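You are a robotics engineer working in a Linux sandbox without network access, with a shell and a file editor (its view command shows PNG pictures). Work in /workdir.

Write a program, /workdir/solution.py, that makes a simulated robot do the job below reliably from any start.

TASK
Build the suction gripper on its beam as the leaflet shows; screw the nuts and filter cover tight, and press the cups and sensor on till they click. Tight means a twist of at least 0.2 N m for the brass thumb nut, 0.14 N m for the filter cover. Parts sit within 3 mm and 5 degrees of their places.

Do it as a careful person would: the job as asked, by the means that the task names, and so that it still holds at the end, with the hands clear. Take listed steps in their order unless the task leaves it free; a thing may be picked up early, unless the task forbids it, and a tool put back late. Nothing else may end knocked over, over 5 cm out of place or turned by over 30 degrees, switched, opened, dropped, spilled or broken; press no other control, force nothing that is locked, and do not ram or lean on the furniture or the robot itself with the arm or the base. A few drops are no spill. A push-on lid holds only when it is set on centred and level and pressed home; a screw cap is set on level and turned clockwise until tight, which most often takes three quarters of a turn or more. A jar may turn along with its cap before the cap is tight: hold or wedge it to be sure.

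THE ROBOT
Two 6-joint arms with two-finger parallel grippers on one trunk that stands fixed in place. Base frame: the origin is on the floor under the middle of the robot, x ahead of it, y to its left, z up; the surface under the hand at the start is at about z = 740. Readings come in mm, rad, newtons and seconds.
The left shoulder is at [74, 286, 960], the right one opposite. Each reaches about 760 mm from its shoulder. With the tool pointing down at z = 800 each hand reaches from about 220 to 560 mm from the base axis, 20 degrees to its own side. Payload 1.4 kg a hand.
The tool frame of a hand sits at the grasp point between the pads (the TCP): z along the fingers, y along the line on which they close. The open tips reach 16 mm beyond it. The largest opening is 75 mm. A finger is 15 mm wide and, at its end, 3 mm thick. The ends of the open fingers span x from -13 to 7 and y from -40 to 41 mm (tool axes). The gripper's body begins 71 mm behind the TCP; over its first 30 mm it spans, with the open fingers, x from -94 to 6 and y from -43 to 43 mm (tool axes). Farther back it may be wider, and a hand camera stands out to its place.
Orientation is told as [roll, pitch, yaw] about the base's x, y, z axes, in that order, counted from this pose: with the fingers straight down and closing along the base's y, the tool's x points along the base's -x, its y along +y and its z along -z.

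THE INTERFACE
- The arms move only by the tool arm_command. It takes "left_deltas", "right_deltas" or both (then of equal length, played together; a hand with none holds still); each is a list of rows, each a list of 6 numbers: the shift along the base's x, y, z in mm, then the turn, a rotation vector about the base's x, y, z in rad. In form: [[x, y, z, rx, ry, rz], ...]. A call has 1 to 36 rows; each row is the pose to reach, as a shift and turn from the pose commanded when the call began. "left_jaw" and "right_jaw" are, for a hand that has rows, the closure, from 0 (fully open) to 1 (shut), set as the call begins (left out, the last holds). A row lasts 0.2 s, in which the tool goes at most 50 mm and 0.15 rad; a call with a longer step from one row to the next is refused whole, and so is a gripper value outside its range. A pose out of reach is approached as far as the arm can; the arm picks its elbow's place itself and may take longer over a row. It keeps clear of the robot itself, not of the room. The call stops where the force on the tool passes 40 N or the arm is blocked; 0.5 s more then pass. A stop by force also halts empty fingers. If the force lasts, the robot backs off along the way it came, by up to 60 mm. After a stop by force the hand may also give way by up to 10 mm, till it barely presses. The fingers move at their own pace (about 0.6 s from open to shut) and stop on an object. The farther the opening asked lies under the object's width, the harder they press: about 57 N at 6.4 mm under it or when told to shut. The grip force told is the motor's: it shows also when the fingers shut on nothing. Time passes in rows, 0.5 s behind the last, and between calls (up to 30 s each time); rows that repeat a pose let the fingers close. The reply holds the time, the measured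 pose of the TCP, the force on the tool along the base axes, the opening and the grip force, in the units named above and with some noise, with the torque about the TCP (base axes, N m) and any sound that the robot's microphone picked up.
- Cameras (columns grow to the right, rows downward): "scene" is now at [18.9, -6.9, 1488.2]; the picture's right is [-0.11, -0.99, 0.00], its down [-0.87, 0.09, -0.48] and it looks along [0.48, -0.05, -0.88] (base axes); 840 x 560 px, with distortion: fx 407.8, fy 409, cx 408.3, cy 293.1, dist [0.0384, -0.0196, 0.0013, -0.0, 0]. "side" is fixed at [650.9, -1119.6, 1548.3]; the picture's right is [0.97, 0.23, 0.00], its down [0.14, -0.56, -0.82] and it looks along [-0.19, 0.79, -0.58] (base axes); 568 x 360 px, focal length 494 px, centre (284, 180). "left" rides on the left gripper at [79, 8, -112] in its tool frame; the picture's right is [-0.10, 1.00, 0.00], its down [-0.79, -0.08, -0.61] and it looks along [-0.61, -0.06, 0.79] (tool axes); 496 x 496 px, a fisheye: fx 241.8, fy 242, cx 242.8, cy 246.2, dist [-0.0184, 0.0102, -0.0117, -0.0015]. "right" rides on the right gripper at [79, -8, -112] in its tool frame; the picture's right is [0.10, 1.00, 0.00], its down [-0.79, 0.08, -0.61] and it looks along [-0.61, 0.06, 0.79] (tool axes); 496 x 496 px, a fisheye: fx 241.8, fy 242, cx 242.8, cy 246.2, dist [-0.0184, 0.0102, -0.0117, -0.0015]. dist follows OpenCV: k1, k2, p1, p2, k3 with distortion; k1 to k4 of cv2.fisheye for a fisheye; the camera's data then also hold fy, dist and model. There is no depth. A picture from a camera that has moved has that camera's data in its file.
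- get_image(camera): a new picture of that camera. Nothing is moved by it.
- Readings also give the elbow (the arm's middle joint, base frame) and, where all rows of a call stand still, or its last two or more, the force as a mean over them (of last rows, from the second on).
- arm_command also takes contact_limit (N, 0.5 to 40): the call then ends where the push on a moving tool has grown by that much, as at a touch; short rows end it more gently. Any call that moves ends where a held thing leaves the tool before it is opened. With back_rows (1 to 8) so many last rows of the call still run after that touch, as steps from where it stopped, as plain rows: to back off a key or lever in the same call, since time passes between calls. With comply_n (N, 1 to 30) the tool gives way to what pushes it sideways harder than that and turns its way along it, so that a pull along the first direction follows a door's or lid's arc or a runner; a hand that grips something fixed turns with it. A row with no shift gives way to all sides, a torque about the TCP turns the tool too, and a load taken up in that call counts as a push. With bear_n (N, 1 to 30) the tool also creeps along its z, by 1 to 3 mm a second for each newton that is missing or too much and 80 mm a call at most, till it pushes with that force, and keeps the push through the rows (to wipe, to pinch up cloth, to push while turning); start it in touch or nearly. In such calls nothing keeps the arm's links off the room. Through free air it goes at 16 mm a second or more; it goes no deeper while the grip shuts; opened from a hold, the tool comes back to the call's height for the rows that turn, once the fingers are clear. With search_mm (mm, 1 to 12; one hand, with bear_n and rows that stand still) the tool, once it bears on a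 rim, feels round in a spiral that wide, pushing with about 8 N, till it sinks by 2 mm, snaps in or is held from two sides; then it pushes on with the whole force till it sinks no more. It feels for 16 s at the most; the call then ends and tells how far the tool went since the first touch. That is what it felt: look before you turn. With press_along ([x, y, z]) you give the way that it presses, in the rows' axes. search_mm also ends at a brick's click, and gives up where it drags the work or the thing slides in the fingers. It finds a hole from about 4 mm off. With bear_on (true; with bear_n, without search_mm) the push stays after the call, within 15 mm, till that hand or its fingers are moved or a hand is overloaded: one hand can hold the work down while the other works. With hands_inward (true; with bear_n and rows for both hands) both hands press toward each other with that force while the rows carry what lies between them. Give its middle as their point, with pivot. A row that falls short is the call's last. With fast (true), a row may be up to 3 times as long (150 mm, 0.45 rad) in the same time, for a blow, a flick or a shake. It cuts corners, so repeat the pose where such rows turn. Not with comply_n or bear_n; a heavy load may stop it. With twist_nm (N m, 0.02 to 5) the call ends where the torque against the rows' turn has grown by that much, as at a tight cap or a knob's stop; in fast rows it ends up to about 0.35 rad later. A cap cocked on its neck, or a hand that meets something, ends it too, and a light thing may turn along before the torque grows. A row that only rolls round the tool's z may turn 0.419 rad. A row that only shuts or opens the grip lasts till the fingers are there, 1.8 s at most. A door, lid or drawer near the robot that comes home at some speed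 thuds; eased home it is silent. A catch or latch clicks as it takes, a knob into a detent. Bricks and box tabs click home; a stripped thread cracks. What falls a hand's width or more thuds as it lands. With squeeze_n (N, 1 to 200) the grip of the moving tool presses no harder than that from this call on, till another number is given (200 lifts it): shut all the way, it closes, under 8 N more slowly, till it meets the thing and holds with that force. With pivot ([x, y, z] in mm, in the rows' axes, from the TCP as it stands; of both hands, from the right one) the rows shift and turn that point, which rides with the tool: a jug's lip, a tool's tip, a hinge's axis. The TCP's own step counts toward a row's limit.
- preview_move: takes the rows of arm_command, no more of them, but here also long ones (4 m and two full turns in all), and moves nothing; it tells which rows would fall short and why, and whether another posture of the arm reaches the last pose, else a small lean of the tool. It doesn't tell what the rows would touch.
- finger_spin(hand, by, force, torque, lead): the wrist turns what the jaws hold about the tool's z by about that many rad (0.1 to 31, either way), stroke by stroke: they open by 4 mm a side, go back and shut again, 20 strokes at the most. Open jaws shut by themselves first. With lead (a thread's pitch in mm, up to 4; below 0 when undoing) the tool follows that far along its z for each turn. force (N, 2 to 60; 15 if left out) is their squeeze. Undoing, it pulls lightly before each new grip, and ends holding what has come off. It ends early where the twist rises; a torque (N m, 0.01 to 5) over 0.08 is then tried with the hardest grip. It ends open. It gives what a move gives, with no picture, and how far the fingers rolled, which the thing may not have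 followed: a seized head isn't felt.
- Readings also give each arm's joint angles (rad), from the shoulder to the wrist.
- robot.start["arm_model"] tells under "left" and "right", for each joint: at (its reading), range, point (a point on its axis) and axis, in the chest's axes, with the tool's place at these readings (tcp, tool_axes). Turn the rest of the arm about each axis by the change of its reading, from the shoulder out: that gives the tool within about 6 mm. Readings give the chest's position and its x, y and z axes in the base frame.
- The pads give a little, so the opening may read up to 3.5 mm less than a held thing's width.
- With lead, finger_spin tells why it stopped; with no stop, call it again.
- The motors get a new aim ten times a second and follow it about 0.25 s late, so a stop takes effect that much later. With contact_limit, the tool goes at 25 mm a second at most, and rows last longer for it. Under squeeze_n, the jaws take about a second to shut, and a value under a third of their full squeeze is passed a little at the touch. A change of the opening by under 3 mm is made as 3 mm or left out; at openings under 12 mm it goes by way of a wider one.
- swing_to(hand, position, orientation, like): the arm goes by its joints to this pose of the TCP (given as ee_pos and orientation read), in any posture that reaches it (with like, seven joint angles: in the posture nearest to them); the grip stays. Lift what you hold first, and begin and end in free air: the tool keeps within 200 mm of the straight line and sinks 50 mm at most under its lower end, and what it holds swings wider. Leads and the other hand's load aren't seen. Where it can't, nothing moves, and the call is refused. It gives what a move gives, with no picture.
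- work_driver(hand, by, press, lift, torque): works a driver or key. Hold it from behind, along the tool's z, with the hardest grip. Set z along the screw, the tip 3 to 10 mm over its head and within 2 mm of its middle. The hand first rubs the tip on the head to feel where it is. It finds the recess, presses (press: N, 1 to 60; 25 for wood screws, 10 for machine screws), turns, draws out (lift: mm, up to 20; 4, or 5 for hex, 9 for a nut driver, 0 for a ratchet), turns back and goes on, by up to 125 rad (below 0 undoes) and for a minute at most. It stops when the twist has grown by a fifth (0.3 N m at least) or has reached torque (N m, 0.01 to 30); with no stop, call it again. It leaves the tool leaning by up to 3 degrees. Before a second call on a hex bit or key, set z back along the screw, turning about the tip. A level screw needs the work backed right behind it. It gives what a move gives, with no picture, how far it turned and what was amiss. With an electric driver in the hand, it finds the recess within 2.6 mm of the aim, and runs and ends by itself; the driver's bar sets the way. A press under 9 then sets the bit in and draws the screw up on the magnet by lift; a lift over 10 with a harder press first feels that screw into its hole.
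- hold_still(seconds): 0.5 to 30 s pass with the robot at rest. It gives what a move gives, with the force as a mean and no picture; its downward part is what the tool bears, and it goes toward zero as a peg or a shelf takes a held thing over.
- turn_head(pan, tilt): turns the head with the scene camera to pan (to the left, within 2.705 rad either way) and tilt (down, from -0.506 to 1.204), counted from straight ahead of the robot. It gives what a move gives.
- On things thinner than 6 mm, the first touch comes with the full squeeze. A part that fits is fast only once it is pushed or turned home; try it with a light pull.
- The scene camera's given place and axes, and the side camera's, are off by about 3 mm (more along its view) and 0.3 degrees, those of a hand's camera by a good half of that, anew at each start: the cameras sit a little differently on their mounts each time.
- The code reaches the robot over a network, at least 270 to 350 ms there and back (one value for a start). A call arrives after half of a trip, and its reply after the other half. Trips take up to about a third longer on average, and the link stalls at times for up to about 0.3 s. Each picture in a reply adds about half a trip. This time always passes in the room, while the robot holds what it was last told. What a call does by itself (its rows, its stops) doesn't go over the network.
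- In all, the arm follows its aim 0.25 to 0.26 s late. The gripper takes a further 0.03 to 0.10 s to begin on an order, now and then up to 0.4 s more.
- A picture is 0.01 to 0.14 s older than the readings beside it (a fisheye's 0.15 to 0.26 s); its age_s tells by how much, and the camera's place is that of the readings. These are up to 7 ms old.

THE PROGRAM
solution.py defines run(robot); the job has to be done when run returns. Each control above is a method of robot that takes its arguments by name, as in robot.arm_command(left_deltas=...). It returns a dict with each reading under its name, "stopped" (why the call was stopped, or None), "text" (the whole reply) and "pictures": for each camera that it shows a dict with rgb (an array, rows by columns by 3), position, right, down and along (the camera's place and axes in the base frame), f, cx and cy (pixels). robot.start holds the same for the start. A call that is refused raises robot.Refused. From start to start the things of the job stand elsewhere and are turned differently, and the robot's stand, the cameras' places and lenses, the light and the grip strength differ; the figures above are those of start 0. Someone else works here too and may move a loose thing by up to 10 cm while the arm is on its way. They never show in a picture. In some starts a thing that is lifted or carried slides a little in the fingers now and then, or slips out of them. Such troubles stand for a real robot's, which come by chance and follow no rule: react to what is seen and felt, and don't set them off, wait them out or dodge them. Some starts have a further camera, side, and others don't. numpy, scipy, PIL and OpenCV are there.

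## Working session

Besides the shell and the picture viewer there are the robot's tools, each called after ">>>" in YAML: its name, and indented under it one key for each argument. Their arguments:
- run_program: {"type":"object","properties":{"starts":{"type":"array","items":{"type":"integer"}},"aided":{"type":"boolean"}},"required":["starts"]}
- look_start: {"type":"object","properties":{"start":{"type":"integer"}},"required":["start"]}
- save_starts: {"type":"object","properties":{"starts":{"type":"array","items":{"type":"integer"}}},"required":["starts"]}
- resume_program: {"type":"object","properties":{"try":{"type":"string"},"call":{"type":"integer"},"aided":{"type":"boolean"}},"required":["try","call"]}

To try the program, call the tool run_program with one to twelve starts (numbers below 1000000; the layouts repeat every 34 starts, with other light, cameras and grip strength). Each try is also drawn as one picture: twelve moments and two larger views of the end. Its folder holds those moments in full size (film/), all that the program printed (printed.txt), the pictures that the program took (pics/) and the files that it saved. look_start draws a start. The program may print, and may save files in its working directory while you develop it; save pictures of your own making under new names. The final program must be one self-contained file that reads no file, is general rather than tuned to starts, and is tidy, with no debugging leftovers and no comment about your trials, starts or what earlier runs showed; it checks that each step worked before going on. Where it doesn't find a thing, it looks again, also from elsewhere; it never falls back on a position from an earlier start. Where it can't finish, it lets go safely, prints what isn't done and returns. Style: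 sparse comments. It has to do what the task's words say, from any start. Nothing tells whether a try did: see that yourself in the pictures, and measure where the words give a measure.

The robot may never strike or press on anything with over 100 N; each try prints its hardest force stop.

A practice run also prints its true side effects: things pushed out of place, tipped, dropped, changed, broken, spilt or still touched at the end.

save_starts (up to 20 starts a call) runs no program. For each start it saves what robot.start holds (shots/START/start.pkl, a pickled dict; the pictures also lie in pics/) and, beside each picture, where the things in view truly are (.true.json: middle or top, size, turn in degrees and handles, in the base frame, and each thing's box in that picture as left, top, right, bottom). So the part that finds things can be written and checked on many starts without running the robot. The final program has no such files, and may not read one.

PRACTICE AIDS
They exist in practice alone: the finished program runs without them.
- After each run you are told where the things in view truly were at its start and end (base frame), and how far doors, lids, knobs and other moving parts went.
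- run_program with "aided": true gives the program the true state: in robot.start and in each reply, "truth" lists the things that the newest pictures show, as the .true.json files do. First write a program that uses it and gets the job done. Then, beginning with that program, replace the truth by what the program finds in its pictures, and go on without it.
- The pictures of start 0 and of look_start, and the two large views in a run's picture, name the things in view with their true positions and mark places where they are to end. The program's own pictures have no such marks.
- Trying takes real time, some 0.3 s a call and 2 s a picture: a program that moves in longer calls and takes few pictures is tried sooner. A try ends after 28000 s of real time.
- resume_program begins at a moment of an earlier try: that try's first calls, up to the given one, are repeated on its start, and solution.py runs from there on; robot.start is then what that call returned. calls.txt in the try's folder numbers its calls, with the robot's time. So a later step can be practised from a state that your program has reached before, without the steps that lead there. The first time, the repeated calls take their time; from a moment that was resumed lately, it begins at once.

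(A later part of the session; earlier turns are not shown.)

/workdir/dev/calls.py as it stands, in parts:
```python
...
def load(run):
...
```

```bash
cd /workdir; cat src/40_world.py src/20_models.py
```

```text
# ---------------------------------------------------------------- the table

CELL = 2.5
GRID = np.stack(np.meshgrid(np.arange(100, 1020, CELL), np.arange(-620, 620, CELL), indexing="ij"), -1)
PLATFORM = 160, 865     # front edge and top of the platform that carries the arms
OTHER, WOOD, GREY, GOLD, RED, BLUE = range(6)
KINDS_BY_TINT = {BLUE: ["cross arm"], GOLD: ["nut", "sensor"], RED: ["cup"], GREY: ["cover", "filter"]}
TILTS = {"nut": (45, 90, 135), "cup": (80,), "filter": (90,), "cover": (90,)}


def cells(X):
    ij = np.clip(np.round((X[..., :2] - GRID[0, 0]) / CELL).astype(int), 0, np.array(GRID.shape[:2]) - 1)
    return ij[..., 0], ij[..., 1]


def disc(radius):
    n = int(radius / CELL + 0.5)
    return (np.hypot(*np.mgrid[-n:n + 1, -n:n + 1]) * CELL <= radius + 0.5).astype(np.uint8)


def tint_of(colour):
    r, g, b = np.moveaxis(colour, -1, 0)
    rules = [(r > 1.6 * g + 4, RED), (b > 1.5 * r + 6, BLUE), ((g > 1.6 * b + 4) & (r > g), GOLD),
             (b > 0.84 * r, GREY), (g > 70, WOOD)]
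    return np.select(*zip(*rules), OTHER).astype(np.uint8)


class Level:
    """What some views show at each cell of a level, apart from the bodies already known."""

    def __init__(self, views, height, area, known, top):
        self.views, self.area = views, area
        self.points = np.c_[GRID[area], np.full(area.sum(), TABLE + height)]
        self.tints, self.greens, self.weights = [], [], []
        for view in views:
            uv = np.zeros(GRID.shape)
            uv[area] = view.project(self.points)
            colour = sample(view.image, uv)[area]
            self.tints.append(tint_of(colour))
            self.greens.append(colour[:, 1].copy())
            D = self.points - view.eye
            far, ground = norm(D, axis=1), self.points - D * (height - 1) / D[:, 2:]
            self.weights.append(view.shows(self.points) * np.minimum(280 / far, 1.4)**3 * (far < 560) * top[cells(ground)])
        self.doubt = 0.02 + 0.12 * sum(self.weights)
        self.explain(known)

    def explain(self, bodies):
        for view, tints, greens, weights in zip(self.views, self.tints, self.greens, self.weights):
            k = np.flatnonzero(weights)
            D = self.points[k] - view.eye
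            depth, colour, who = cast(bodies, view.eye, unit(D))
            k, far, depth, colour = (a[who != -1] for a in (k, norm(D, axis=1), depth, colour))
            alike = (tints[k] != GREY) | ((greens[k] > 0.58 * colour[:, 1]) & (greens[k] < 1.25 * colour[:, 1]))
            weights[k[(depth < far) | ((tint_of(colour) == tints[k]) & alike)]] = 0

    def share(self, tint):
        votes = np.zeros(self.area.shape, np.float32)
        votes[self.area] = sum(w * (t == tint) for t, w in zip(self.tints, self.weights)) / (sum(self.weights) + self.doubt)
        return votes


def find_rectangle(votes, width, length, yaws, rim=8):
    """The rectangle that stands out best from its rim: how well, and its pose on the table."""
    n = int((np.hypot(width, length) / 2 + rim) / CELL) + 1
    spots, best = np.moveaxis(np.mgrid[-n:n + 1, -n:n + 1], 0, -1) * CELL, (-1, None)
    for yaw in yaws:
        out = (abs(spots @ rz(yaw)[:2, :2]) - [width / 2, length / 2]).max(-1)
        inner = np.clip(0.5 - out / CELL, 0, 1)
        ring = np.clip(0.5 - (out - rim) / CELL, 0, 1) - inner
        merit = cv2.filter2D(votes, -1, inner / inner.sum() - 0.7 * ring / ring.sum(), borderType=cv2.BORDER_CONSTANT)
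        ij = np.unravel_index(merit.argmax(), merit.shape)
        if merit[ij] > best[0]:
            best = merit[ij], pose(rz(yaw), (*GRID[ij], TABLE))
    return best


def draw(heights, body):
    """Raises a height map to the top of each of the body's solids."""
    for solid in body.shape.solids:
        X = apply(body.T, solid.hull)
        lo, hi = cells(X.min(0) - CELL), cells(X.max(0) + CELL)
        patch = heights[lo[0]:hi[0] + 1, lo[1]:hi[1] + 1]
        outline = cv2.convexHull(np.round((X[:, :2] - GRID[lo])[:, ::-1] / CELL * 16).astype(np.int32))
        inside = cv2.fillConvexPoly(np.zeros(patch.shape, np.uint8), outline, 1, shift=4) > 0
        patch[inside] = np.maximum(patch[inside], X[:, 2].max())


class World:
    def __init__(self, beam):
        self.beam, self.seats = beam, seats_on(beam)
        self.plates, self.leaflet, self.loose = [], [], []
        self.top, self.wall = np.ones(GRID.shape[:2], bool), np.inf

    @property
    def fitted(self):
        return [seat for seat in self.seats if seat.filled]

    @property
    def marks(self):
        """The things whose places are known best."""
        return [self.beam] + [seat for seat in self.seats if seat.fast and seat.kind in ("cross arm", "nut")]

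    def bodies(self, *without):
        return [b for b in [self.beam] + self.plates + self.leaflet + self.loose + self.fitted if b not in without]

    def around(self, body, reach=150):
        return [b for b in self.bodies(body) if norm(b.centre - body.centre) < b.shape.radius + body.shape.radius + reach]

    def missing(self, kind):
        return max(NEEDED[kind] - sum(p.kind == kind for p in self.loose + self.fitted), 0)

    def ground(self):
        """Heights of the table, the robot's own platform and the leaflet."""
        heights = np.where(GRID[..., 0] < PLATFORM[0], PLATFORM[1], TABLE).astype(np.float32)
        for body in self.leaflet:
            foot = (GRID - body.p[:2]) @ rz(yaw_of(body.T))[:2, :2]
            under = (foot[..., 0] > -3) & (abs(foot[..., 1]) < body.shape.hull[:, 1].max() + 3)
            heights[under] += np.minimum((foot[under, 0] + 3) * np.tan(LEAFLET_SLOPE), 270)
        return heights

    def map_table(self, views):
        """Finds the table's top, the leaflet and the plates."""
        everywhere = np.ones(GRID.shape[:2], bool)
        level = Level(views, 1, everywhere, [self.beam], everywhere)
        wood, grey = level.share(WOOD), level.share(GREY)
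        _, labels, stats, _ = cv2.connectedComponentsWithStats(cv2.erode((wood > 0.5).astype(np.uint8), disc(4)))
        outline = cv2.findNonZero((labels == 1 + stats[1:, cv2.CC_STAT_AREA].argmax()).astype(np.uint8))
        self.top = cv2.dilate(cv2.fillConvexPoly(np.zeros(wood.shape, np.uint8), cv2.convexHull(outline), 1), disc(4)) > 0
        self.wall = GRID[self.top][:, 1].max()
        foot = np.minimum(np.roll(grey, -2, 0), np.roll(wood, 3, 0)) * (abs(GRID[..., 0] - self.beam.p[0] - 150) < 120)
        merit, T = find_rectangle(foot, 8, 420, rad(np.arange(-20, 20.1, 0.5)))
        note('leaflet',merit,T[:3,3])
        self.leaflet = [Body(LEAFLET, T @ pose(ry(-LEAFLET_SLOPE), (-4, 0, 0)))] if merit > 0.25 else []
        votes, self.plates = Level(views, PLATE_TOP, self.top, [self.beam] + self.leaflet, self.top).share(GREY), []
        for shape in PLATES:
            merit, T = find_rectangle(votes, *np.ptp(shape.hull, axis=0)[:2], rad(np.arange(0, 180, 3)))
            if merit > 0.5:
                plate = Body(shape, T)
                locate(self.best_views(views, plate.centre, 4), plate, self.bodies(), [2, 2, 0.01, 1e-4, 1e-4, 0.03], (4, 3, 2))
                self.plates.append(plate)
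                footprint = np.zeros_like(votes)
                draw(footprint, plate)
                votes[footprint > 0] = 0

    def best_views(self, views, point, count, without=None):
        """The nearest views with a free sight of the point, from different sides."""
        ring = point + corners((-12, 12), (-12, 12), (0, 8))
        known, ranked, chosen = self.bodies(without), [], []
        for view in views:
            far = norm(ring - view.eye, axis=1)
            clear = view.shows(ring) & (cast(known, view.eye, unit(ring - view.eye))[0] > far - 10)
            if clear.mean() > 0.6:
                ranked.append((clear.mean()**2 / far.mean(), view))
        while ranked and len(chosen) < count:
            ranked.sort(key=lambda r: r[0])
            chosen.append(ranked.pop()[1])
            way = unit(chosen[-1].eye - point)
            ranked = [(w * min(1, 0.55 + 0.6 * norm(unit(v.eye - point) - way)), v) for w, v in ranked]
        return chosen

    def resting(self, kind, R, xy):
        """A part turned by R with its middle over xy, on the table or on a plate."""
        shape = SHAPES[kind]
        on_plate = any(p.shape.distance(apply(inv(p.T), [[*xy, TABLE + 4]]))[0] < 0 for p in self.plates)
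        z = TABLE + PLATE_TOP * on_plate - (shape.hull @ R[2]).min()
        return Part(kind, pose(R, (*(xy - R[:2] @ shape.centre), z)))

    def guesses(self, kind, xy, yaw, usual):
        """Ways in which a part may rest, each with the spread of its fit."""
        flat, turning, free = [5, 5, 0.01, 1e-4, 1e-4, 1e-4], [5, 5, 0.01, 1e-4, 1e-4, 0.2], [5, 5, 2, 0.15, 0.15, 0.25]
        ways = [rz(a) for a in np.arange(12) * np.pi / 6]
        if kind == "cross arm":
            turns = [(rz(yaw), turning)] if usual else [(rz(yaw) @ ry(rad(a)), free) for a in (90, -90, 110, -110)]
        elif kind == "sensor":
            faces = (ry(np.pi / 2), np.eye(3)) if usual else (rx(np.pi / 2), rx(np.pi))
            turns = [(R @ face, turning) for face in faces for R in ways[:6 if abs(face[2, 2]) > 0.5 else 12]]
        elif usual:
            turns = [(np.eye(3), flat)]
        else:
            turns = [(R @ ry(rad(a)), free) for a in TILTS[kind] for R in ways] + [(rx(np.pi), flat)] * (kind != "filter")
        return [(self.resting(kind, R, xy), spread) for R, spread in turns]

    def identify(self, views, kinds, xy, yaw=0.0, without=None):
        """The kind and pose that best explain the edges round a spot: score and part."""
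        views = self.best_views(views, np.r_[xy, TABLE + 12], 3, without)
        others = [b for b in self.bodies(without) if norm(b.centre[:2] - xy) < b.shape.radius + 150]
        best = (0.0, None)
        for usual in (True, False):
            for kind in kinds if best[0] < 0.7 else ():
                tried = [(locate(views[:1], part, others, spread, (6, 4, 3, 2)), part, spread)
                         for part, spread in self.guesses(kind, xy, yaw, usual)]
                for _, part, spread in sorted(tried, key=lambda t: -t[0])[:6]:
                    locate(views[::-1], part, others, spread, (4, 3, 2))
                    score = locate(views, part, others, np.minimum(spread, [1, 1, 1, 0.05, 0.05, 0.05]), (3, 2))
                    score -= 0.1 * (not usual) + 0.06 * max(abs(self.support_gap(part, others)) - 1.5, 0)
                    best = max(best, (score, part), key=lambda b: b[0])
        return best

    @staticmethod
    def support_gap(part, others):
        """How far a part floats over what is under and round it; below 0 where it overlaps."""
        X = apply(part.T, np.vstack([part.shape.hull, part.shape.centre]))
        return min([X[:, 2].min() - TABLE] + [b.shape.distance(apply(inv(b.T), X)).min() for b in others])

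    def search(self, views):
        """Adds the parts that the views show and that are not yet known."""
        taken = np.zeros(self.top.shape, np.float32)
        for body in self.leaflet:
            draw(taken, body)
        taken = cv2.dilate(taken, disc(6))
        draw(taken, self.beam)
        top = cv2.erode(self.top.astype(np.uint8), disc(3)) > 0
        area = top & (taken == 0) & (GRID[..., 0] < 860)
        level, found = Level(views, 12, area, self.bodies(), top), []
        for tint in KINDS_BY_TINT:
            found += self.search_level(level, tint)
        if len(views) > 1 and (self.missing("filter") or self.missing("cover")):
            found += self.search_level(Level(views, 22, area, self.bodies(), top), GREY)
        return found

    def search_level(self, level, tint):
        kinds, found = KINDS_BY_TINT[tint], []
        taken, spot = np.zeros(GRID.shape[:2], np.float32), disc(7)
        for part in self.loose:
            draw(taken, part)
        untried = (cv2.dilate(taken, disc(4)) == 0).astype(np.float32)
        for _ in range(NEEDED[kinds[0]] + 5):
            votes = level.share(tint) * untried
            dense = cv2.filter2D(votes, -1, spot / spot.sum())
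            if dense.max() < (0.4 if tint == GREY else 0.5) or (tint == GREY and not any(map(self.missing, kinds))):
                break
            if tint == BLUE:
                merit, T = find_rectangle(votes, 22, 140, rad(np.arange(0, 180, 6)))
                xy, yaw = T[:2, 3], yaw_of(T)
                if merit < 0.3:
                    break
            else:
                xy, yaw = GRID[np.unravel_index(dense.argmax(), dense.shape)], 0.0
                for _ in range(4):
                    w = (votes > 0.6 * dense.max()) * (norm(GRID - xy, axis=-1) < 24) + 1e-12
                    xy = np.tensordot(w, GRID, 2) / w.sum()
            score, part = self.identify(level.views, kinds, xy, yaw)
            note('  blob', kinds, xy, float(dense.max()), score, part and (part.kind, part.centre.round(1), round(np.degrees(tilt_of(part.T)))))
            untried[norm(GRID - xy, axis=-1) < 20] = 0
            if score + 0.4 * dense.max() > 0.62:
                self.loose.append(part)
                found.append(part)
                level.explain([part])
        return found

    def absent(self, view, part, fit):
        """Whether a view shows plainly that the part is not where it was."""
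        if fit.count < 15 or fit.score > 0.4:
            return False
        points = apply(fit.D @ part.T, part.shape.centre + 0.6 * (part.shape.edges(UP)[0] - part.shape.centre))
        points = points[view.shows(points)]
        _, colour, who = cast([part.moved(fit.D)] + self.around(part), view.eye, unit(points - view.eye))
        if (who == 0).sum() < 20:
            return False
        seen = sample(view.image, view.project(points[who == 0])[None])[0]
        agree = np.mean(tint_of(seen) == tint_of(colour[who == 0]))
        note('   absent?', part.kind, part.centre, fit.score, fit.count, agree)
        return agree < 0.5 or fit.score < 0.08

    def recheck(self, view, point, without):
        """Forgets the parts near a point that have been moved. Returns whether there were any."""
        near = [p for p in self.loose if p is not without and norm(p.centre - point) < 130 + p.shape.radius]
        spread = [2.5, 2.5, 1.0, 1e-4, 1e-4, 0.03]
        gone = [p for p in near if self.absent(view, p, view.fit([p], self.around(p), spread, (5, 3, 2), p.centre))]
        self.loose = [p for p in self.loose if p not in gone]
        return bool(gone)


# ---------------------------------------------------------------- the things

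BEAM_TOP = 44.0
STUDS = (-138.7, -46.2, 46.2, 138.7)
STUD_TOP = 68.5
FILTER_Y, FILTER_SEAT, FILTER_PIN, COVER_SEAT = -198.2, 54.8, 69.2, 48.5
SENSOR_Y, SENSOR_PIN = 198.0, 53.5
BAR_FOOT, BAR_TOP = 9.4, 21.4
NIPPLE_Y, NIPPLE_FOOT, NIPPLE_TOP = 56.15, 38.5, 46.7
PLATE_TOP, LEAFLET_SLOPE = 8.0, rad(60)


def lathe(paint, profile, xy=(0, 0)):
    return [Cone(paint, xy, z0, z1, r0, r1) for (z0, r0), (z1, r1) in zip(profile, profile[1:]) if z1 > z0]


def spot(paint, z, r, xy=(0, 0)):
    return Cone(paint, xy, z - 0.05, z + 0.05, r)


def beam_shape():
    solids = [Box("alu", (-15, 15), (-220, 220), (14.4, BEAM_TOP)), Box("jig", (-26, 26), (-236.2, 236.2), (0, 5.5))]
    for s in (-1, 1):
        solids.append(Box("jig", (-19.9, 19.9), (s * 220.5, s * 232.2), (5.5, 24)))
        solids += [Box("jig", (u * 15.5, u * 25.1), (s * 80.2, s * 104.5), (5.5, 28)) for u in (-1, 1)]
        solids.append(Cone("steel", (0, SENSOR_Y + 10 * s), BEAM_TOP, SENSOR_PIN, 2.5))
    solids += [Cone("steel", (0, y), BEAM_TOP, STUD_TOP, 3) for y in STUDS] + [Box("steel", (15, 28), (-16, 16), (23, 35))]
    solids += lathe("black", [(BEAM_TOP, 14.3), (COVER_SEAT, 14.3), (COVER_SEAT, 11.1), (FILTER_SEAT, 11.1)], (0, FILTER_Y))
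    return Shape(solids + [Cone("brass", (0, FILTER_Y), FILTER_SEAT, FILTER_PIN, 3.25)])


def cross_arm_shape():
    solids = [Box("blue", (-10.9, 10.9), (-69.7, 69.7), (10.3, 21.7)), spot("black", 21.7, 3.1)]
    for s in (-1, 1):
        xy = (0, s * NIPPLE_Y)
        solids += [Box("blue", (-10.8, 10.8), (s * 15.7, s * 20.6), (0, 10.3)), Cone("steel", xy, 21.7, 24.8, 6.9),
                   Cone("steel", xy, 24.8, NIPPLE_FOOT, 5.3), Cone("brass", xy, NIPPLE_FOOT, NIPPLE_TOP, 2.85)]
    return Shape(solids)


def plate_shape(width, length, xs, ys):
    slab = Box("plate", (-width / 2, width / 2), (-length / 2, length / 2), (0, PLATE_TOP))
    return Shape([slab] + [Cone("steel", xy, PLATE_TOP, 17, 2.2) for xy in itertools.product(xs, ys)])


BEAM = beam_shape()
PIN = Shape(lathe("brass", [(0, 2.85), (6.6, 2.85), (8.2, 1.3)]))
PLATES = [plate_shape(86, 180, (-23, 23), (-69, -23, 23, 69)), plate_shape(95, 95, (-28, 28), (-28, 28)),
          plate_shape(56, 110, [0], (-31, 31))]
LEAFLET = Shape([Box("paper", (0, 300), (-211, 211), (-2, 0))])
SHAPES = {
    "cross arm": cross_arm_shape(),
    "nut": Shape(lathe("brass", [(0, 6.5), (5.8, 6.5), (5.8, 12.6), (13.9, 12.6)]) + [spot("black", 13.9, 3.1)]),
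    "cup": Shape(lathe("red", [(0, 7.2), (8.2, 7.2), (12.65, 10.8), (16.4, 7.45), (23, 11.4)]) + [spot("mouth", 23, 10.6)]),
    "filter": Shape(lathe("white", [(0, 8.0), (22, 8.0)]) + [spot("jig", z, 4.4) for z in (0, 22)]),
    "cover": Shape(lathe("cover", [(0, 15.75), (12.75, 15.75), (12.75, 14.8), (33.4, 14.8), (35.45, 12.85)])),
    "sensor": Shape([Box("yellow", (-9, 9), (-16.9, 16.9), (0, 29.8))]
                    + [spot("lens", 30.0, 4.6, (0, y)) for y in (-7.3, 7.3)]
                    + [spot("bore", 0.0, 2.6, (0, y)) for y in (-10, 10)]),
}
NEEDED = {"cross arm": 4, "nut": 4, "cup": 8, "filter": 1, "cover": 1, "sensor": 1}
ROUND = ("nut", "cup", "filter", "cover")


class Part(Body):
    def __init__(self, kind, T):
        super().__init__(SHAPES[kind], T)
        self.kind, self.doubt = kind, 1.2

    @property
    def upright(self):
        return tilt_of(self.T) < 0.2


class Seat(Part):
    """The place of a part on the beam or on a cross arm; once filled, that part."""

    def __init__(self, kind, parent, p, R=None):
        self.parent, self.local = parent, pose(R, p)
        self.filled = self.fast = False
        super().__init__(kind, self.home)

    @property
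    def home(self):
        return self.parent.T @ self.local


def seats_on(beam):
    foot = BEAM_TOP - BAR_FOOT
    bars = [Seat("cross arm", beam, (0, y, foot), rz(np.pi / 2)) for y in STUDS]
    return (bars + [Seat("nut", beam, (0, y, foot + BAR_TOP)) for y in STUDS]
            + [Seat("cup", bar, (0, y, NIPPLE_FOOT)) for y in (-NIPPLE_Y, NIPPLE_Y) for bar in bars]
            + [Seat("filter", beam, (0, FILTER_Y, FILTER_SEAT)), Seat("cover", beam, (0, FILTER_Y, COVER_SEAT)),
               Seat("sensor", beam, (0, SENSOR_Y, BEAM_TOP))])
```

```bash
cd /workdir; sed -n 266,300p src/60_job.py; cat src/00_geom.py; cat dev/x/x1.py; cat build.py
```

```text
        def grasp():
            point, headings = closings(part, handle)
            return grasp_pose(point, headings[abs(wrap(headings - move.heading)).argmin()], move.lean)

        def in_sight(height):
            eye = (raised(grasp(), height) @ arm.mount)[:3, 3]
            return np.mean(cast([part] + self.world.around(part), eye, unit(inner - eye))[2] == 0)

        inner = apply(part.T, part.shape.centre + 0.7 * (part.shape.hull - part.shape.centre))
        heights = [h for h in (45, 65, 85, 105) if h == 45 or arm.slack(raised(grasp(), h)) > 0.06]
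        over = max(heights, key=lambda h: min(in_sight(h), 0.75))
        cloud = hand_cloud(arm.name, round(move.hold.opening))
        self.travel(arm, self.reachable(arm, raised(grasp(), over), cloud), move.hold.opening)
        for height in (13, 0):
            view, before = self.look(arm), part.centre
            if not self.refit(arm, view, part):
                self.lose(part, view)
            if self.world.recheck(view, part.centre, part):
                self.last_seen = part.centre
                self.world.search([view])
                raise Trouble("a part nearby has been moved")
            if norm(part.centre - before) > 4 and Relief(self.world, part).clearance(grasp()[None], cloud)[0] < 1.5:
                raise Trouble(f"no room for the fingers at the {part.kind}")
            lead = [raised(grasp(), min(over - 5, 40))] if norm(part.centre - before) > 3 and height else []
            arm.glide(*lead, raised(grasp(), height), speed=80 if height else 50)
        arm.settle(grasp(), (1.0, 1.0, 0.8, 0.02), GRIP)
        note('at grasp', deg(gap(grasp(), arm.tool)))
        soft = part.kind == "cup"
        arm.grip(CUP_HOLD if soft else 0, 6, squeeze_n=SQUEEZE[part.kind])
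        for _ in range(3):
            if soft and abs(arm.opening - CUP_HOLD + 0.2) > 0.45:
                arm.grip(CUP_HOLD + 7)
                arm.grip(CUP_HOLD, 5)
        note('closed', arm.opening, arm.reply[arm.name + '_grip_force'], true_of(part))
"""Assembles the suction gripper: cross arms, thumb nuts, cups, filter, cover and sensor.

Lengths are in mm, angles in rad, poses are 4x4 matrices in the base frame.
"""
import os

os.environ.setdefault("OMP_NUM_THREADS", "1")
os.environ.setdefault("OPENBLAS_NUM_THREADS", "1")

import copy
import functools
import itertools
from collections import namedtuple

import cv2
import numpy as np
from scipy.ndimage import maximum_filter1d
from scipy.optimize import linear_sum_assignment
from scipy.spatial.transform import Rotation

TABLE, TABLE_SEEN = 740.0, 741.0    # where things rest, and where the surface is seen
UP = np.array([0.0, 0.0, 1.0])
norm = np.linalg.norm
rad = np.radians


class Trouble(Exception):
    """A step did not work and may be tried again."""


# ---------------------------------------------------------------- geometry

def unit(v):
    v = np.asarray(v, float)
    return v / (norm(v, axis=-1, keepdims=True) + 1e-12)


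def wrap(angle, period=2 * np.pi):
    return (angle + period / 2) % period - period / 2


def rx(a):
    c, s = np.cos(a), np.sin(a)
    return np.array([[1, 0, 0], [0, c, -s], [0, s, c]])


def ry(a):
    c, s = np.cos(a), np.sin(a)
    return np.array([[c, 0, s], [0, 1, 0], [-s, 0, c]])


def rz(a):
    c, s = np.cos(a), np.sin(a)
    return np.array([[c, -s, 0], [s, c, 0], [0, 0, 1]])


def expm(w):
    return cv2.Rodrigues(np.asarray(w, float))[0]


def logm(R):
    return Rotation.from_matrix(R).as_rotvec()


def pose(R=None, p=(0, 0, 0)):
    T = np.eye(4)
    T[:3, 3] = p
    if R is not None:
        T[:3, :3] = R
    return T


def inv(T):
    return pose(T[:3, :3].T, -T[:3, :3].T @ T[:3, 3])


def apply(T, X):
    return np.asarray(X, float) @ T[:3, :3].T + T[:3, 3]


def shifted(T, d):
    T = T.copy()
    T[..., :3, 3] += d
    return T


def raised(T, dz):
    return shifted(T, UP * dz)


def twist(x, centre):
    """Shift by x[:3] and turn by x[3:] about the centre."""
    R = expm(x[3:6])
    return pose(R, centre + x[:3] - R @ centre)


def turned(T, angle, centre):
    return twist(np.r_[0, 0, 0, 0, 0, angle], centre) @ T


def gap(A, B):
    """The shift and turn that take pose A to pose B."""
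    return np.r_[B[:3, 3] - A[:3, 3], logm(B[:3, :3] @ A[:3, :3].T)]


def yaw_of(T):
    return np.arctan2(-T[0, 1], T[1, 1])


def tilt_of(T):
    return np.arccos(np.clip(T[2, 2], -1, 1))


# ---------------------------------------------------------------- kinematics

SIDE = {"left": -1.0, "right": 1.0}
DOWN = np.diag([-1.0, 1.0, -1.0])
UPPER, FORE, BEND = 264.0, np.hypot(245, 60), np.arctan2(60, 245)
WRIST = np.array([-44, 0, -166.3])  # tool axes
Q_MIN = np.array([-2.583, -1.536, BEND + 0.06, -1.536, 0.035, -2.059])
Q_MAX = np.array([3.019, 2.059, 3.054, 1.536, 3.107, 2.059])


def shoulder(hand):
    return np.array([60, -300 * SIDE[hand], 960.0])


def bearing(v):
    return np.arctan2(v[1], v[0])


def tool_pose(p, heading, lean):
    """Fingers closing level, leaning forward from straight down toward the heading."""
    return pose(rz(heading) @ ry(-lean) @ DOWN, p)


def chain(hand, q):
    """Joint axes, a point on each, and the tool's pose."""
    s = SIDE[hand]
    R1 = rz(s * q[0])
    R2 = R1 @ ry(q[1])
    R3 = R2 @ ry(q[2] - np.pi / 2)
    R4 = R3 @ ry(q[3] - np.pi / 2)
    R5 = R4 @ rx(-s * (q[4] - np.pi / 2))
    R6 = R5 @ rz(-s * q[5])
    points = np.cumsum([shoulder(hand), 20 * R1[:, 0], UPPER * R2[:, 2], R3 @ [245, 0, 60], -74 * R4[:, 2], 0 * UP], 0)
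    axes = np.array([s * UP, R1[:, 1], R1[:, 1], R1[:, 1], -s * R4[:, 0], -s * R5[:, 2]])
    return axes, points, pose(R6 @ DOWN, points[5] - R6 @ DOWN @ WRIST)


def forward(hand, q):
    return chain(hand, q)[2]


def inverse(hand, T):
    """Joint angles for tool poses; the elbow is straight where a pose is too far."""
    s, R = SIDE[hand], T[..., :3, :3] @ DOWN
    x, y, z = np.moveaxis(T[..., :3, 3] + T[..., :3, :3] @ WRIST - shoulder(hand), -1, 0)
    swing = np.arctan2(y, x)
    cos, sin = np.cos(swing)[..., None], np.sin(swing)[..., None]
    ahead, aside = cos * R[..., 0, :] + sin * R[..., 1, :], cos * R[..., 1, :] - sin * R[..., 0, :]
    pitch = np.arctan2(ahead[..., 2], R[..., 2, 2])
    u, v = np.hypot(x, y) - 20 + 74 * np.sin(pitch), z + 74 * np.cos(pitch)
    d = np.hypot(u, v)
    q2 = np.arctan2(u, v) - np.arccos(np.clip((UPPER**2 + d * d - FORE**2) / (2 * UPPER * d), -1, 1))
    q3 = np.pi + BEND - np.arccos(np.clip((UPPER**2 + FORE**2 - d * d) / (2 * UPPER * FORE), -1, 1))
    q5 = np.pi / 2 + s * np.arcsin(np.clip(aside[..., 2], -1, 1))
    return np.stack([s * swing, q2, q3, pitch - q2 - q3 + np.pi, q5, -s * np.arctan2(aside[..., 0], aside[..., 1])], -1)


def jacobian(hand, q, point=None):
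    axes, points, T = chain(hand, q)
    return np.vstack([np.cross(axes, (T[:3, 3] if point is None else point) - points).T, axes.T])


def gravity(hand, q):
    """Rough torque of the arm's weight on each joint, N m."""
    axes, p, T = chain(hand, q)
    links = [(1, 1.4, (p[1] + p[2]) / 2), (2, 1.0, (p[2] + p[3]) / 2), (3, 0.45, (p[3] + p[4]) / 2),
             (5, 0.9, apply(T, [-35, 0, -100]))]
    torque = np.zeros(6)
    for last, mass, centre in links:
        lever = centre - p[:last + 1]
        torque[:last + 1] += 9.81e-3 * mass * (axes[:last + 1, 1] * lever[:, 0] - axes[:last + 1, 0] * lever[:, 1])
    return torque

# ---- experiment: one cross arm, its nut and cups; or filter, cover, sensor
T0=time.time();N0=my_start();CUPS=N0%34 not in (3,10,11,2)
def open_seats(self,kind):
    S=[s for s in self.world.seats if s.kind==kind and not s.filled];bars=[b for b in self.world.fitted if b.kind=='cross arm']
    near=[s for s in S if any(abs(s.p[1]-b.p[1])<20 for b in bars)]
    return near or S if kind in('nut','cup') else S
Planner.open_seats=open_seats;Planner.rescue=lambda s,m:None
def probe_note(job,move):
    if move.seat.kind!='cup': return
    rng=np.random.default_rng(TAP[0].n);b=job.bias[move.hold.arm.name,'cup'].copy();on=True
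    for k in range(8):
        if on: job.lift_off(move)
        on=job.tap(move,b+rng.normal(size=2)*[1.1,.6]) is None
    search=Search(b,(.9,.35),.6)
    for k in range(10):
        if on: return
        m=job.tap(move,search.aim());on=m is None
        if not on: search.miss(m)
    raise Trouble('lost the pin')
def mapping(job):
    rng=np.random.default_rng(1);out=[]
    for k in range(500):
        arm=job.arms[k%2];side=-SIDE[arm.name];y=side*rng.uniform(-120,420);z=rng.choice([752,765,790,830,880]);lean=rad(rng.uniform(-35,45))
        h=bearing(np.array([230,y])-shoulder(arm.name)[:2])+rad(rng.uniform(-130,130))
        Ts=[tool_pose((x,y,z),h,lean) for x in np.linspace(380,170,36)];sl=arm.slack(np.array(Ts))
        Ts=[T for T,s in zip(Ts,sl) if s>.05]
        if len(Ts)<5: continue
        try: r=job.robot.r.preview_move(**{arm.name+'_deltas':[gap(arm.aim,T).tolist() for T in Ts]})
        except Exception as e: r={'text':repr(e)}
        out.append((arm.name,Ts,r['text']));pickle.dump(out,open('map.pkl','wb'))
def build(self):
    self.begin()
    if N0==3: 
        for arm in list(self.unparked): self.park(arm)
        mapping(self)
    for kind,n in ([('cross arm',1),('nut',1),('cup',2)] if CUPS else [('filter',1),('cover',1),('sensor',1)]):
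        setbacks,shaken=0,False
        while shaken or sum(s.fast for s in self.world.seats if s.kind==kind)<n:
            checkpoint(self,shaken)
            if time.time()-T0>45*60 or setbacks>4: break
            try:
                self.recover() if shaken else self.step(kind)
                shaken=False
            except (Trouble,self.robot.Refused) as trouble:
                note('TROUBLE',repr(trouble));setbacks,shaken=setbacks+1,True
    note('END real min',(time.time()-T0)/60)
Job.build=build
"""build.py            -> dev/prog.py only
   build.py dev [RESUME] -> solution.py that loads src + hook (development only)
   build.py FILE       -> the same with FILE appended
   build.py final      -> self-contained solution.py"""
import glob,sys,hashlib,re
src=''.join(open(f).read() for f in sorted(glob.glob('/workdir/src/*.py')))
mode=sys.argv[1] if len(sys.argv)>1 else None
full=src+open('/workdir/dev/hook.py').read()+(open(mode).read() if mode not in(None,'final','dev') else '')
if len(sys.argv)>2: full+=f'\nRESUME={sys.argv[2]!r}\n'
open('/workdir/dev/prog.py','w').write(full)
if mode=='final':
    out=''.join(l for l in src.splitlines(True) if not re.match(r'\s*(note|snap|checkpoint|probe_note)\(|\s*robot = tap\(|\s*job = restored\(|\s*C0 = ',l))
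    compile(out,'solution.py','exec');open('/workdir/solution.py','w').write(out)
elif mode:
    f='/workdir/dev/builds/b%s.py'%hashlib.md5(full.encode()).hexdigest()[:8];open(f,'w').write(full)
    open('/workdir/solution.py','w').write(f'''import importlib.util,sys
spec=importlib.util.spec_from_file_location('prog',{f!r});prog=sys.modules['prog']=importlib.util.module_from_spec(spec);spec.loader.exec_module(prog)
run=prog.guarded
''')
```

```bash
cd /workdir; cat dev/hook.py; for n in 10 11 5 7; do echo "=== $n"; grep -n -E "TROUBLE|=====|END|press |screw " runs/035_start$n/log.txt | cut -c1-220; done
```

```text
# ======== development hook
import pickle,sys,time
np.set_printoptions(precision=2,suppress=True,linewidth=200)
LOG=open('log.txt','a',buffering=1) if os.path.basename(os.getcwd())[:3].isdigit() else sys.stdout
class Tap:
    def __init__(s,robot,n=0):
        s.r=robot;s.start=robot.start;s.Refused=robot.Refused;s.n=n;s.t=0;s.truth=robot.start.get('truth');s.f=open('calls.pkl','wb')
        pickle.dump(('start',{},dict(robot.start)),s.f)
    def __getattr__(s,name):
        if name.startswith('__'): raise AttributeError(name)
        def call(**kw):
            r=getattr(s.r,name)(**kw);s.n+=1;s.t=r.get('t',s.t);s.truth=r.get('truth',s.truth)
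            pickle.dump((name,kw,dict(r)),s.f);s.f.flush()
            extra=[f'{k}={v}' for k,v in r.items() if v is not None and not k.startswith(('left_','right_','chest','head')) and 'joints allow' not in k and k not in('t','text','pictures','truth','stops so far')]
            if extra and name!='get_image': note('   !',*extra)
            return r
        return call
    def __reduce__(s): return (int,())
TAP=[None]
def note(*a):
    t=TAP[0];print(f'{t.n:4d} {t.t:6.1f}' if t else '',*[np.round(x,2) if isinstance(x,(float,np.ndarray)) else x for x in a],file=LOG)
def overlay(view,bodies,others=(),k=2):
    im=cv2.resize((255*np.clip(view.image[:,:,::-1]/255.,0,1)**.9).astype(np.uint8),None,fx=k,fy=k,interpolation=cv2.INTER_CUBIC)
    for b in bodies:
        P,G,g,w=view.outline([b],[o for o in list(bodies)+list(others) if o is not b])
        if not len(P): continue
        uv,n=view.lens.across(inv(view.C),P,G);d,q=match(view.image,uv,n,g,2.5)
        for u,a,c in zip(uv,d,q): cv2.circle(im,tuple(np.round(k*(u+.5)-.5).astype(int)),1 if k>2 else 0,(0,255,0) if c>0 and abs(a)<.7 else (0,255,255) if c>0 else (0,0,255),-1)
    return im[::-1,::-1].copy() if view.lens.fisheye else im
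def snap(tag,view,bodies=(),others=()):
    os.makedirs('v',exist_ok=True);im=view.image;view.image=np.clip(im,0,400).astype(np.float16)
    pickle.dump((view,[b.T for b in bodies],[b.shape for b in bodies],[Body(b.shape,b.T) for b in others]),open(f'v/{TAP[0].n:04d}_{tag.replace(" ","_")}.pkl','wb'));view.image=im
def deg(x): return np.r_[x[:3],np.degrees(x[3:])]
def guarded(robot):
    import traceback
    try: run(robot)
    except Exception as e:
        traceback.print_exc(file=LOG);print('EXC',repr(e)[:200])
NAMES={'blue cross arm':'cross arm','white filter element':'filter','brass thumb nut':'nut','red suction cup':'cup'}
RESUME=None
def tap(robot):
    TAP[0]=Tap(robot);return TAP[0]
def restored(job):
    if not RESUME: return job
    j,n=pickle.load(open('/workdir/runs/'+RESUME,'rb'));j.robot=job.robot;job.robot.n=n;j.begin=lambda:None
    for a in j.arms: a.robot=job.robot
    for p in j.world.loose+j.world.seats: p.shape=SHAPES[p.kind]
    return j
def checkpoint(job,shaken):
    if shaken: return
    job.__dict__.pop('begin',None);os.makedirs('ck',exist_ok=True)
    pickle.dump((job,TAP[0].n),open(f'ck/{TAP[0].n}.pkl','wb'));note('checkpoint','cpu',round(time.process_time()))
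def true_of(b):
    T=[t for t in TAP[0].truth or [] if norm(np.array(t['centre'][:2])-b.centre[:2])<15 and NAMES.get(t['name'])==b.kind]
    return [(t['centre'],t['tilt'],t['yaw'],t['foot_top_z']) for t in T]
def describe(m): return f"{m.cost:5.1f} {m.part.kind:9s} at {m.part.centre[:2].round()} tilt {np.degrees(tilt_of(m.part.T)):.0f} {m.hold.arm.name} h{m.hold.handle.point,m.hold.handle.axis,m.hold.handle.lift} o{m.hold.opening:.0f} pick({np.degrees(wrap(m.heading)):.0f},{np.degrees(m.lean):.0f}) -> {'SEAT '+str(m.seat.p[:2].round()) if m.seat else m.spot} ({np.degrees(wrap(m.end_heading)):.0f},{np.degrees(m.end_lean):.0f})"
def probe_note(job,move): pass
def my_start():
    b=os.path.basename(os.getcwd());return int(b.split('start')[1].split('_')[0]) if 'start' in b else int(os.environ.get('START',0))
=== 10
41:  30   60.9 =====   0.1 filter    at [ 373. -284.] tilt 0 right h((0, 0, 16), None, 0) o32 pick(0,20) -> SEAT [ 446. -219.] (15,20)
64:  56  117.1 =====   0.1 cover     at [375. -35.] tilt 0 right h((0, 0, 24), None, 0) o46 pick(38,20) -> SEAT [ 446. -219.] (15,20)
82:  81  158.9 screw cover right [ 20.  75. -45.]
110: 129  295.4 =====   8.5 sensor    at [ 286. -321.] tilt 90 left h((0, 0, 20), 1, 0) o50 pick(-109,55) -> [330.  282.5] (0,-25)
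118: 141  322.9 TROUBLE Trouble('the left arm fell short')
121: 144  326.6 TROUBLE Trouble('the left arm fell short')
123: 145  327.6 TROUBLE Trouble('the left arm fell short')
125: 146  328.6 TROUBLE Trouble('the left arm fell short')
127: 147  329.6 TROUBLE Trouble('the left arm fell short')
128: 147  329.6 END real min 5.43
=== 11
42:  30   61.2 =====   0.1 filter    at [ 581. -118.] tilt 0 right h((0, 0, 16), None, 0) o32 pick(22,20) -> SEAT [ 493. -173.] (15,20)
63:  60  125.7 =====  11.9 cover     at [ 490. -234.] tilt 90 right h((0, 0, 24), None, 0) o46 pick(91,20) -> [ 347.5 -295. ] (0,20)
76:  76  158.9 =====   7.9 cover     at [ 339. -295.] tilt 92 right h((0, 0, 24), None, 0) o46 pick(-1,-25) -> [ 497.5 -360. ] (-15,55)
89:  92  189.9 =====   0.1 cover     at [ 493. -357.] tilt 0 right h((0, 0, 24), None, 0) o46 pick(-7,20) -> SEAT [ 493. -173.] (15,20)
98:  96  196.2 TROUBLE Trouble('a part nearby has been moved')
104: 104  215.9 =====   0.1 cover     at [ 494. -357.] tilt 0 right h((0, 0, 24), None, 0) o46 pick(-7,20) -> SEAT [ 493. -173.] (15,20)
123: 124  253.0 screw cover right [ 20.  75. -45.]
151: 173  395.0 TROUBLE Trouble('no sensor can be reached')
168: 204  457.6 TROUBLE Trouble('no sensor can be reached')
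185: 235  520.1 TROUBLE Trouble('no sensor can be reached')
202: 266  583.0 TROUBLE Trouble('no sensor can be reached')
219: 297  645.4 TROUBLE Trouble('no sensor can be reached')
220: 297  645.4 END real min 9.44
=== 5
44:  30   62.8 =====   0.9 cross arm at [419. 166.] tilt 0 right h((0, 0, 22), 0, 0) o38 pick(85,25) -> SEAT [ 497. -111.] (-0,25)
66:  63  146.6 =====   0.7 nut       at [585.  93.] tilt 0 left h((0, 0, 13), None, 0) o42 pick(-22,30) -> SEAT [ 497. -111.] (-45,30)
85:  95  206.2 screw nut right [ 20.   82.5 -37.5]
131: 181  471.1 =====   0.1 cup       at [ 531. -364.] tilt 0 right h((0, 0, 13), None, 0) o39 pick(-7,20) -> SEAT [ 553. -111.] (22,20)
281: 350  712.7 TROUBLE Trouble('the cup does not sit on its seat')
283: 352  718.0 =====   2.3 cup       at [ 407. -150.] tilt 0 right h((0, 0, 13), None, 0) o39 pick(22,20) -> SEAT [ 553. -111.] (22,20)
334: 407  804.8 TROUBLE Trouble('the cup is not in the fingers')
357: 444  885.9 =====   2.3 cup       at [ 336. -342.] tilt 0 right h((0, 0, 13), None, 0) o39 pick(-7,20) -> SEAT [ 553. -111.] (22,20)
511: 588 1085.4 TROUBLE Trouble('no hand reaches there')
513: 590 1089.8 TROUBLE Trouble('no hand reaches there')
515: 592 1093.6 TROUBLE Trouble('no hand reaches there')
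516: 592 1093.6 END real min 22.25
=== 7
42:  30   63.9 =====   0.2 cross arm at [317.  27.] tilt 0 right h((0, 0, 22), 0, 0) o38 pick(63,20) -> SEAT [ 538. -163.] (0,20)
63:  59  132.9 =====   3.2 nut       at [637. 338.] tilt 0 left h((0, 0, 13), None, 0) o42 pick(0,25) -> [342.5  20. ] (-45,25)
77:  83  179.0 =====   0.1 nut       at [343.  17.] tilt 0 right h((0, 0, 13), None, 0) o42 pick(45,20) -> SEAT [ 538. -163.] (15,20)
94: 104  221.0 screw nut right [ 20.  75. -45.]
138: 178  470.7 =====   0.6 cup       at [453.  87.] tilt 0 right h((0, 0, 13), None, 0) o39 pick(45,25) -> SEAT [ 594. -163.] (15,25)
234: 287  631.4 TROUBLE Trouble('the cup is not in the fingers')
241: 296  656.0 =====   0.2 cup       at [ 369. -289.] tilt 0 right h((0, 0, 13), None, 0) o39 pick(0,25) -> SEAT [ 594. -163.] (15,25)
253: 317  707.9 TROUBLE Trouble('the cup is not in the fingers')
274: 354  789.3 =====   0.5 cup       at [ 367. -290.] tilt 0 right h((0, 0, 13), None, 0) o39 pick(0,25) -> SEAT [ 594. -163.] (15,25)
341: 433  918.7 TROUBLE Trouble('the right arm was stopped: stopped in row 15 (right hand): the arm was blocked (hand on something outside); the commanded pose is now the measured one')
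346: 436  923.4 TROUBLE Trouble('no place for the cup')
350: 439  930.2 TROUBLE Trouble('no place for the cup')
351: 439  930.2 END real min 17.4
```

```bash
cd /workdir; sed -n 105,128p runs/035_start10/log.txt | cut -c1-330; echo; sed -n 1,42p runs/035_start11/log.txt | grep -E "blob|leaflet|beam" | cut -c1-220; sed -n 146,170p runs/035_start11/log.txt | cut -c1-220; python3 - <<'E'
import pickle
m=pickle.load(open('runs/035_start3/map.pkl','rb'));print(len(m))
for a,Ts,t in m[:14]: print(a,len(Ts),t[:420].replace('\n',' | '));print()
E
```

```text
 124  288.8   tighten [ 20.   -18.35] 0.32 [ 1.39 -3.81  3.47] 28.8
 125  290.4   tighten [ 24.   -20.14] 0.64 [-2.65 -2.61  5.57] 28.6
 129  295.4 look right 0.85 [ 0.11 -0.44  0.19 -0.13 -0.07  0.11]
 129  295.4   measure cover 0.86 127 [-0.5   0.35 -0.14 -0.29  0.33  0.  ]
 129  295.4 checkpoint cpu 16
 129  295.4 =====   8.5 sensor    at [ 286. -321.] tilt 90 left h((0, 0, 20), 1, 0) o50 pick(-109,55) -> [330.  282.5] (0,-25)
 132  308.3 look left 0.0 [0. 0. 0. 0. 0. 0.]
 132  308.3   refit sensor 0.71 145 [-0.04 -0.58  1.51 -0.37  0.79  0.52] [ 286.18 -321.44  749.  ]
 134  311.0 look left 0.0 [0. 0. 0. 0. 0. 0.]
 134  311.0   refit sensor 0.6 127 [-0.63 -0.16  0.72 -0.01  0.12  0.05] [ 286.14 -322.02  750.51]
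 139  319.2 at grasp [ 0.14 -0.57 -0.05 -0.4   0.41 -0.3 ]
 140  321.2 closed 33.6 26.8 []
 141  322.9    ! left hand out of reach, approached as far as the arm can=row 4 (row 4: the arm would meet the other arm; short by 18.0 mm and 0.017 rad)
 141  322.9 TROUBLE Trouble('the left arm fell short')
 143  325.1    ! left hand out of reach, approached as far as the arm can=row 1 (row 1: the arm would meet the other arm; short by 34.0 mm and 0.017 rad)
 144  326.6    ! left hand out of reach, approached as far as the arm can=row 1 (row 1: the arm would meet the other arm; short by 17.0 mm and 0.07 rad)
 144  326.6 TROUBLE Trouble('the left arm fell short')
 145  327.6    ! left hand out of reach, approached as far as the arm can=row 1 (row 1: the arm would meet the other arm; short by 21.0 mm and 0.087 rad)
 145  327.6 TROUBLE Trouble('the left arm fell short')
 146  328.6    ! left hand out of reach, approached as far as the arm can=row 1 (row 1: the arm would meet the other arm; short by 20.0 mm and 0.087 rad)
 146  328.6 TROUBLE Trouble('the left arm fell short')
 147  329.6    ! left hand out of reach, approached as far as the arm can=row 1 (row 1: the arm would meet the other arm; short by 28.0 mm and 0.105 rad)
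 147  329.6 TROUBLE Trouble('the left arm fell short')
 147  329.6 END real min 5.43

   0    0.0 beam 0.78 [494.23  25.07 740.  ]
  30   61.2 leaflet 0.67246234 [627.5  22.5 740. ]
  30   61.2   blob ['cross arm'] [432.5 185. ] 0.89 0.74 ('cross arm', array([431.3, 185.5, 763.4]), 0)
  30   61.2   blob ['cross arm'] [365. 330.] 0.89 0.74 ('cross arm', array([363.9, 330. , 763.4]), 0)
  30   61.2   blob ['cross arm'] [357.5 115. ] 0.89 0.71 ('cross arm', array([356.9, 114.3, 763.4]), 0)
  30   61.2   blob ['cross arm'] [310. 315.] 0.89 0.71 ('cross arm', array([311.2, 316.6, 763.4]), 0)
  30   61.2   blob ['nut', 'sensor'] [438.81  57.56] 0.89 0.84 ('nut', array([439.3,  56.6, 747. ]), 0)
  30   61.2   blob ['nut', 'sensor'] [258.02 353.58] 0.88 0.7 ('nut', array([257.3, 354.3, 747. ]), 0)
  30   61.2   blob ['nut', 'sensor'] [296.01 425.55] 0.88 0.71 ('nut', array([295.6, 427.3, 747. ]), 0)
  30   61.2   blob ['nut', 'sensor'] [ 565.37 -366.89] 0.88 0.8 ('sensor', array([ 566.4, -368.2,  749. ]), 90)
  30   61.2   blob ['nut', 'sensor'] [567.5  362.83] 0.88 0.74 ('nut', array([562.9, 360.6, 755. ]), 0)
  30   61.2   blob ['cup'] [ 406.   -164.37] 0.89 0.49 ('cup', array([ 405.7, -163.8,  751.5]), 0)
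  30   61.2   blob ['cup'] [562.88  18.94] 0.89 0.57 ('cup', array([559.9,  18.6, 751.5]), 0)
  30   61.2   blob ['cup'] [580.   124.41] 0.89 0.5 ('cup', array([575.9, 124.8, 751.5]), 0)
  30   61.2   blob ['cup'] [271.63   0.24] 0.89 0.49 ('cup', array([271.2,  -0.1, 751.5]), 0)
  30   61.2   blob ['cup'] [ 389.28 -366.88] 0.89 0.58 ('cup', array([ 389. , -365.5,  751.5]), 0)
  30   61.2   blob ['cup'] [ 268.94 -230.17] 0.89 0.51 ('cup', array([ 269. , -229. ,  751.5]), 0)
  30   61.2   blob ['cup'] [420.26 -91.62] 0.88 0.51 ('cup', array([419.3, -92.5, 751.5]), 0)
  30   61.2   blob ['cup'] [ 398.06 -217.01] 0.88 0.49 ('cup', array([ 397.8, -218.1,  751.5]), 0)
  30   61.2   blob ['cover', 'filter'] [ 492.14 -237.61] 0.89 0.56 ('cover', array([ 489.9, -234. ,  754.8]), 90)
  30   61.2   blob ['cover', 'filter'] [ 789.41 -170.67] 0.8 0.12 ('filter', array([ 789.7, -171.1,  748. ]), 89)
  30   61.2   blob ['cover', 'filter'] [ 585.19 -118.03] 0.52 0.81 ('filter', array([ 580.6, -117.9,  751. ]), 0)
 168  388.3   tighten [ 12.   -10.68] 0.34 [-4.39 -2.76  1.02] 28.2
 169  389.9   tighten [ 16.   -12.92] 0.59 [-0.71 -2.87  2.3 ] 28.1
 173  395.0 look right 0.82 [ 0.19  0.03  0.15 -0.   -0.11 -0.  ]
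 173  395.0   measure cover 0.89 128 [-0.35  0.28  0.19 -0.11 -0.53  0.01]
 173  395.0 checkpoint cpu 23
 173  395.0 TROUBLE Trouble('no sensor can be reached')
 175  399.3 checkpoint cpu 23
 177  402.5 look right 0.85 [-0.03  0.23 -0.5  -0.1   0.18  0.  ]
 179  405.6 look right 0.9 [ 0.64  0.1   0.23  0.17 -0.19 -0.18]
 181  409.4 look right 0.84 [ 0.04 -0.37 -0.23 -0.23  0.14  0.08]
 183  413.3 look right 0.87 [ 0.39 -0.36  0.07  0.01 -0.16 -0.25]
 185  418.9 look right 0.84 [-0.35  0.73  0.18  0.15 -0.    0.09]
 187  422.5 look right 0.82 [ 0.07  0.36  0.35  0.09 -0.02 -0.08]
 189  426.2 look right 0.85 [-0.33  0.19 -0.77 -0.1   0.08  0.09]
 192  433.8 look left 0.9 [-0.1   0.09 -0.27  0.04  0.12  0.12]
 194  436.9 look left 0.84 [ 1.01  0.26  0.58 -0.22 -0.17  0.15]
 196  440.8 look left 0.87 [-0.24  0.13 -0.05  0.1   0.17 -0.09]
 198  444.7 look left 0.82 [-0.45  0.23  0.25 -0.01 -0.02 -0.01]
 200  450.3 look left 0.79 [-0.87 -0.4  -0.28 -0.09  0.12 -0.04]
 202  453.8 look left 0.78 [ 0.05 -0.85  0.47 -0.14 -0.04 -0.05]
 204  457.6 look left 0.82 [ 0.01 -0.43 -0.57 -0.04 -0.11 -0.17]
 204  457.6   blob ['nut', 'sensor'] [ 640.42 -412.77] 0.87 0.85 ('sensor', array([ 642.2, -418.7,  749. ]), 90)
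 204  457.6 TROUBLE Trouble('no sensor can be reached')
 206  462.6 checkpoint cpu 25
 208  465.4 look left 0.85 [-0.26 -0.2   0.28  0.    0.17  0.25]
463
left 36 left hand would fall short: row 30, 31, 32, 33, 34, 35, 36 (row 30: the arm would meet the robot's body; short by 7.0 mm and 0.0 rad; no clear posture reaches the last pose from here)

right 28 every row is in reach

left 32 left hand would fall short: row 30, 31, 32 (row 30: the arm would meet the robot's body; short by 8.0 mm and 0.0 rad; no clear posture reaches the last pose from here)

right 36 right hand would fall short: row 22, 23, 24, 25, 26, 27, 28, 29, 30, 31, 32, 33, 34, 35, 36 (row 22: the arm would meet the robot's body; short by 7.0 mm and 0.0 rad; no clear posture reaches the last pose from here)

left 32 left hand would fall short: row 27, 28, 29, 30, 31, 32 (row 27: the arm would meet the robot's body; short by 6.0 mm and 0.0 rad; no clear posture reaches the last pose from here)

right 20 right hand would fall short: row 19, 20 (row 19: the arm would meet the robot's body; short by 6.0 mm and 0.0 rad; no clear posture reaches the last pose from here; it does with the tool turned by [-0.157, 0.209, -0.07] rad about the base axes)

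right 36 right hand would fall short: row 28, 29, 30, 31, 32, 33, 34, 35, 36 (row 28: the arm would meet the robot's body; short by 3.0 mm and 0.0 rad; no clear posture reaches the last pose from here)

left 27 left hand would fall short: row 21, 22, 23, 24, 25, 26, 27 (row 21: the arm would meet the robot's body; short by 5.0 mm and 0.0 rad; no clear posture reaches the last pose from here; it does with the tool turned by [-0.157, 0.506, 0.0] rad about the base axes)

right 36 right hand would fall short: row 33, 34, 35, 36 (row 33: the arm would meet the robot's body; short by 8.0 mm and 0.0 rad; no clear posture reaches the last pose from here; it does with the tool turned by [-0.052, 0.244, 0.087] rad about the base axes)

left 36 left hand would fall short: row 32, 33, 34, 35, 36 (row 32: the arm would meet the robot's body; short by 8.0 mm and 0.0 rad; no clear posture reaches the last pose from here)

right 28 right hand would fall short: row 23, 24, 25, 26, 27, 28 (row 23: the arm would meet the robot's body; short by 8.0 mm and 0.0 rad; no clear posture reaches the last pose from here; it does with the tool turned by [0.192, 0.489, 0.0] rad about the base axes)

left 36 left hand would fall short: row 23, 24, 25, 26, 27, 28, 29, 30, 31, 32, 33, 34, 35, 36 (row 23: the arm would meet the robot's body; short by 4.0 mm and 0.0 rad; no clear posture reaches the last pose from here)

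right 31 right hand would fall short: row 20, 21, 22, 23, 24, 25, 26, 27, 28, 29, 30, 31 (row 20: the arm would meet the robot's body; short by 5.0 mm and 0.0 rad; no clear posture reaches the last pose from here)

left 36 left hand would fall short: row 26, 27, 28, 29, 30, 31, 32, 33, 34, 35, 36 (row 26: the arm would meet the robot's body; short by 4.0 mm and 0.0 rad; no clear posture reaches the last pose from here)
```

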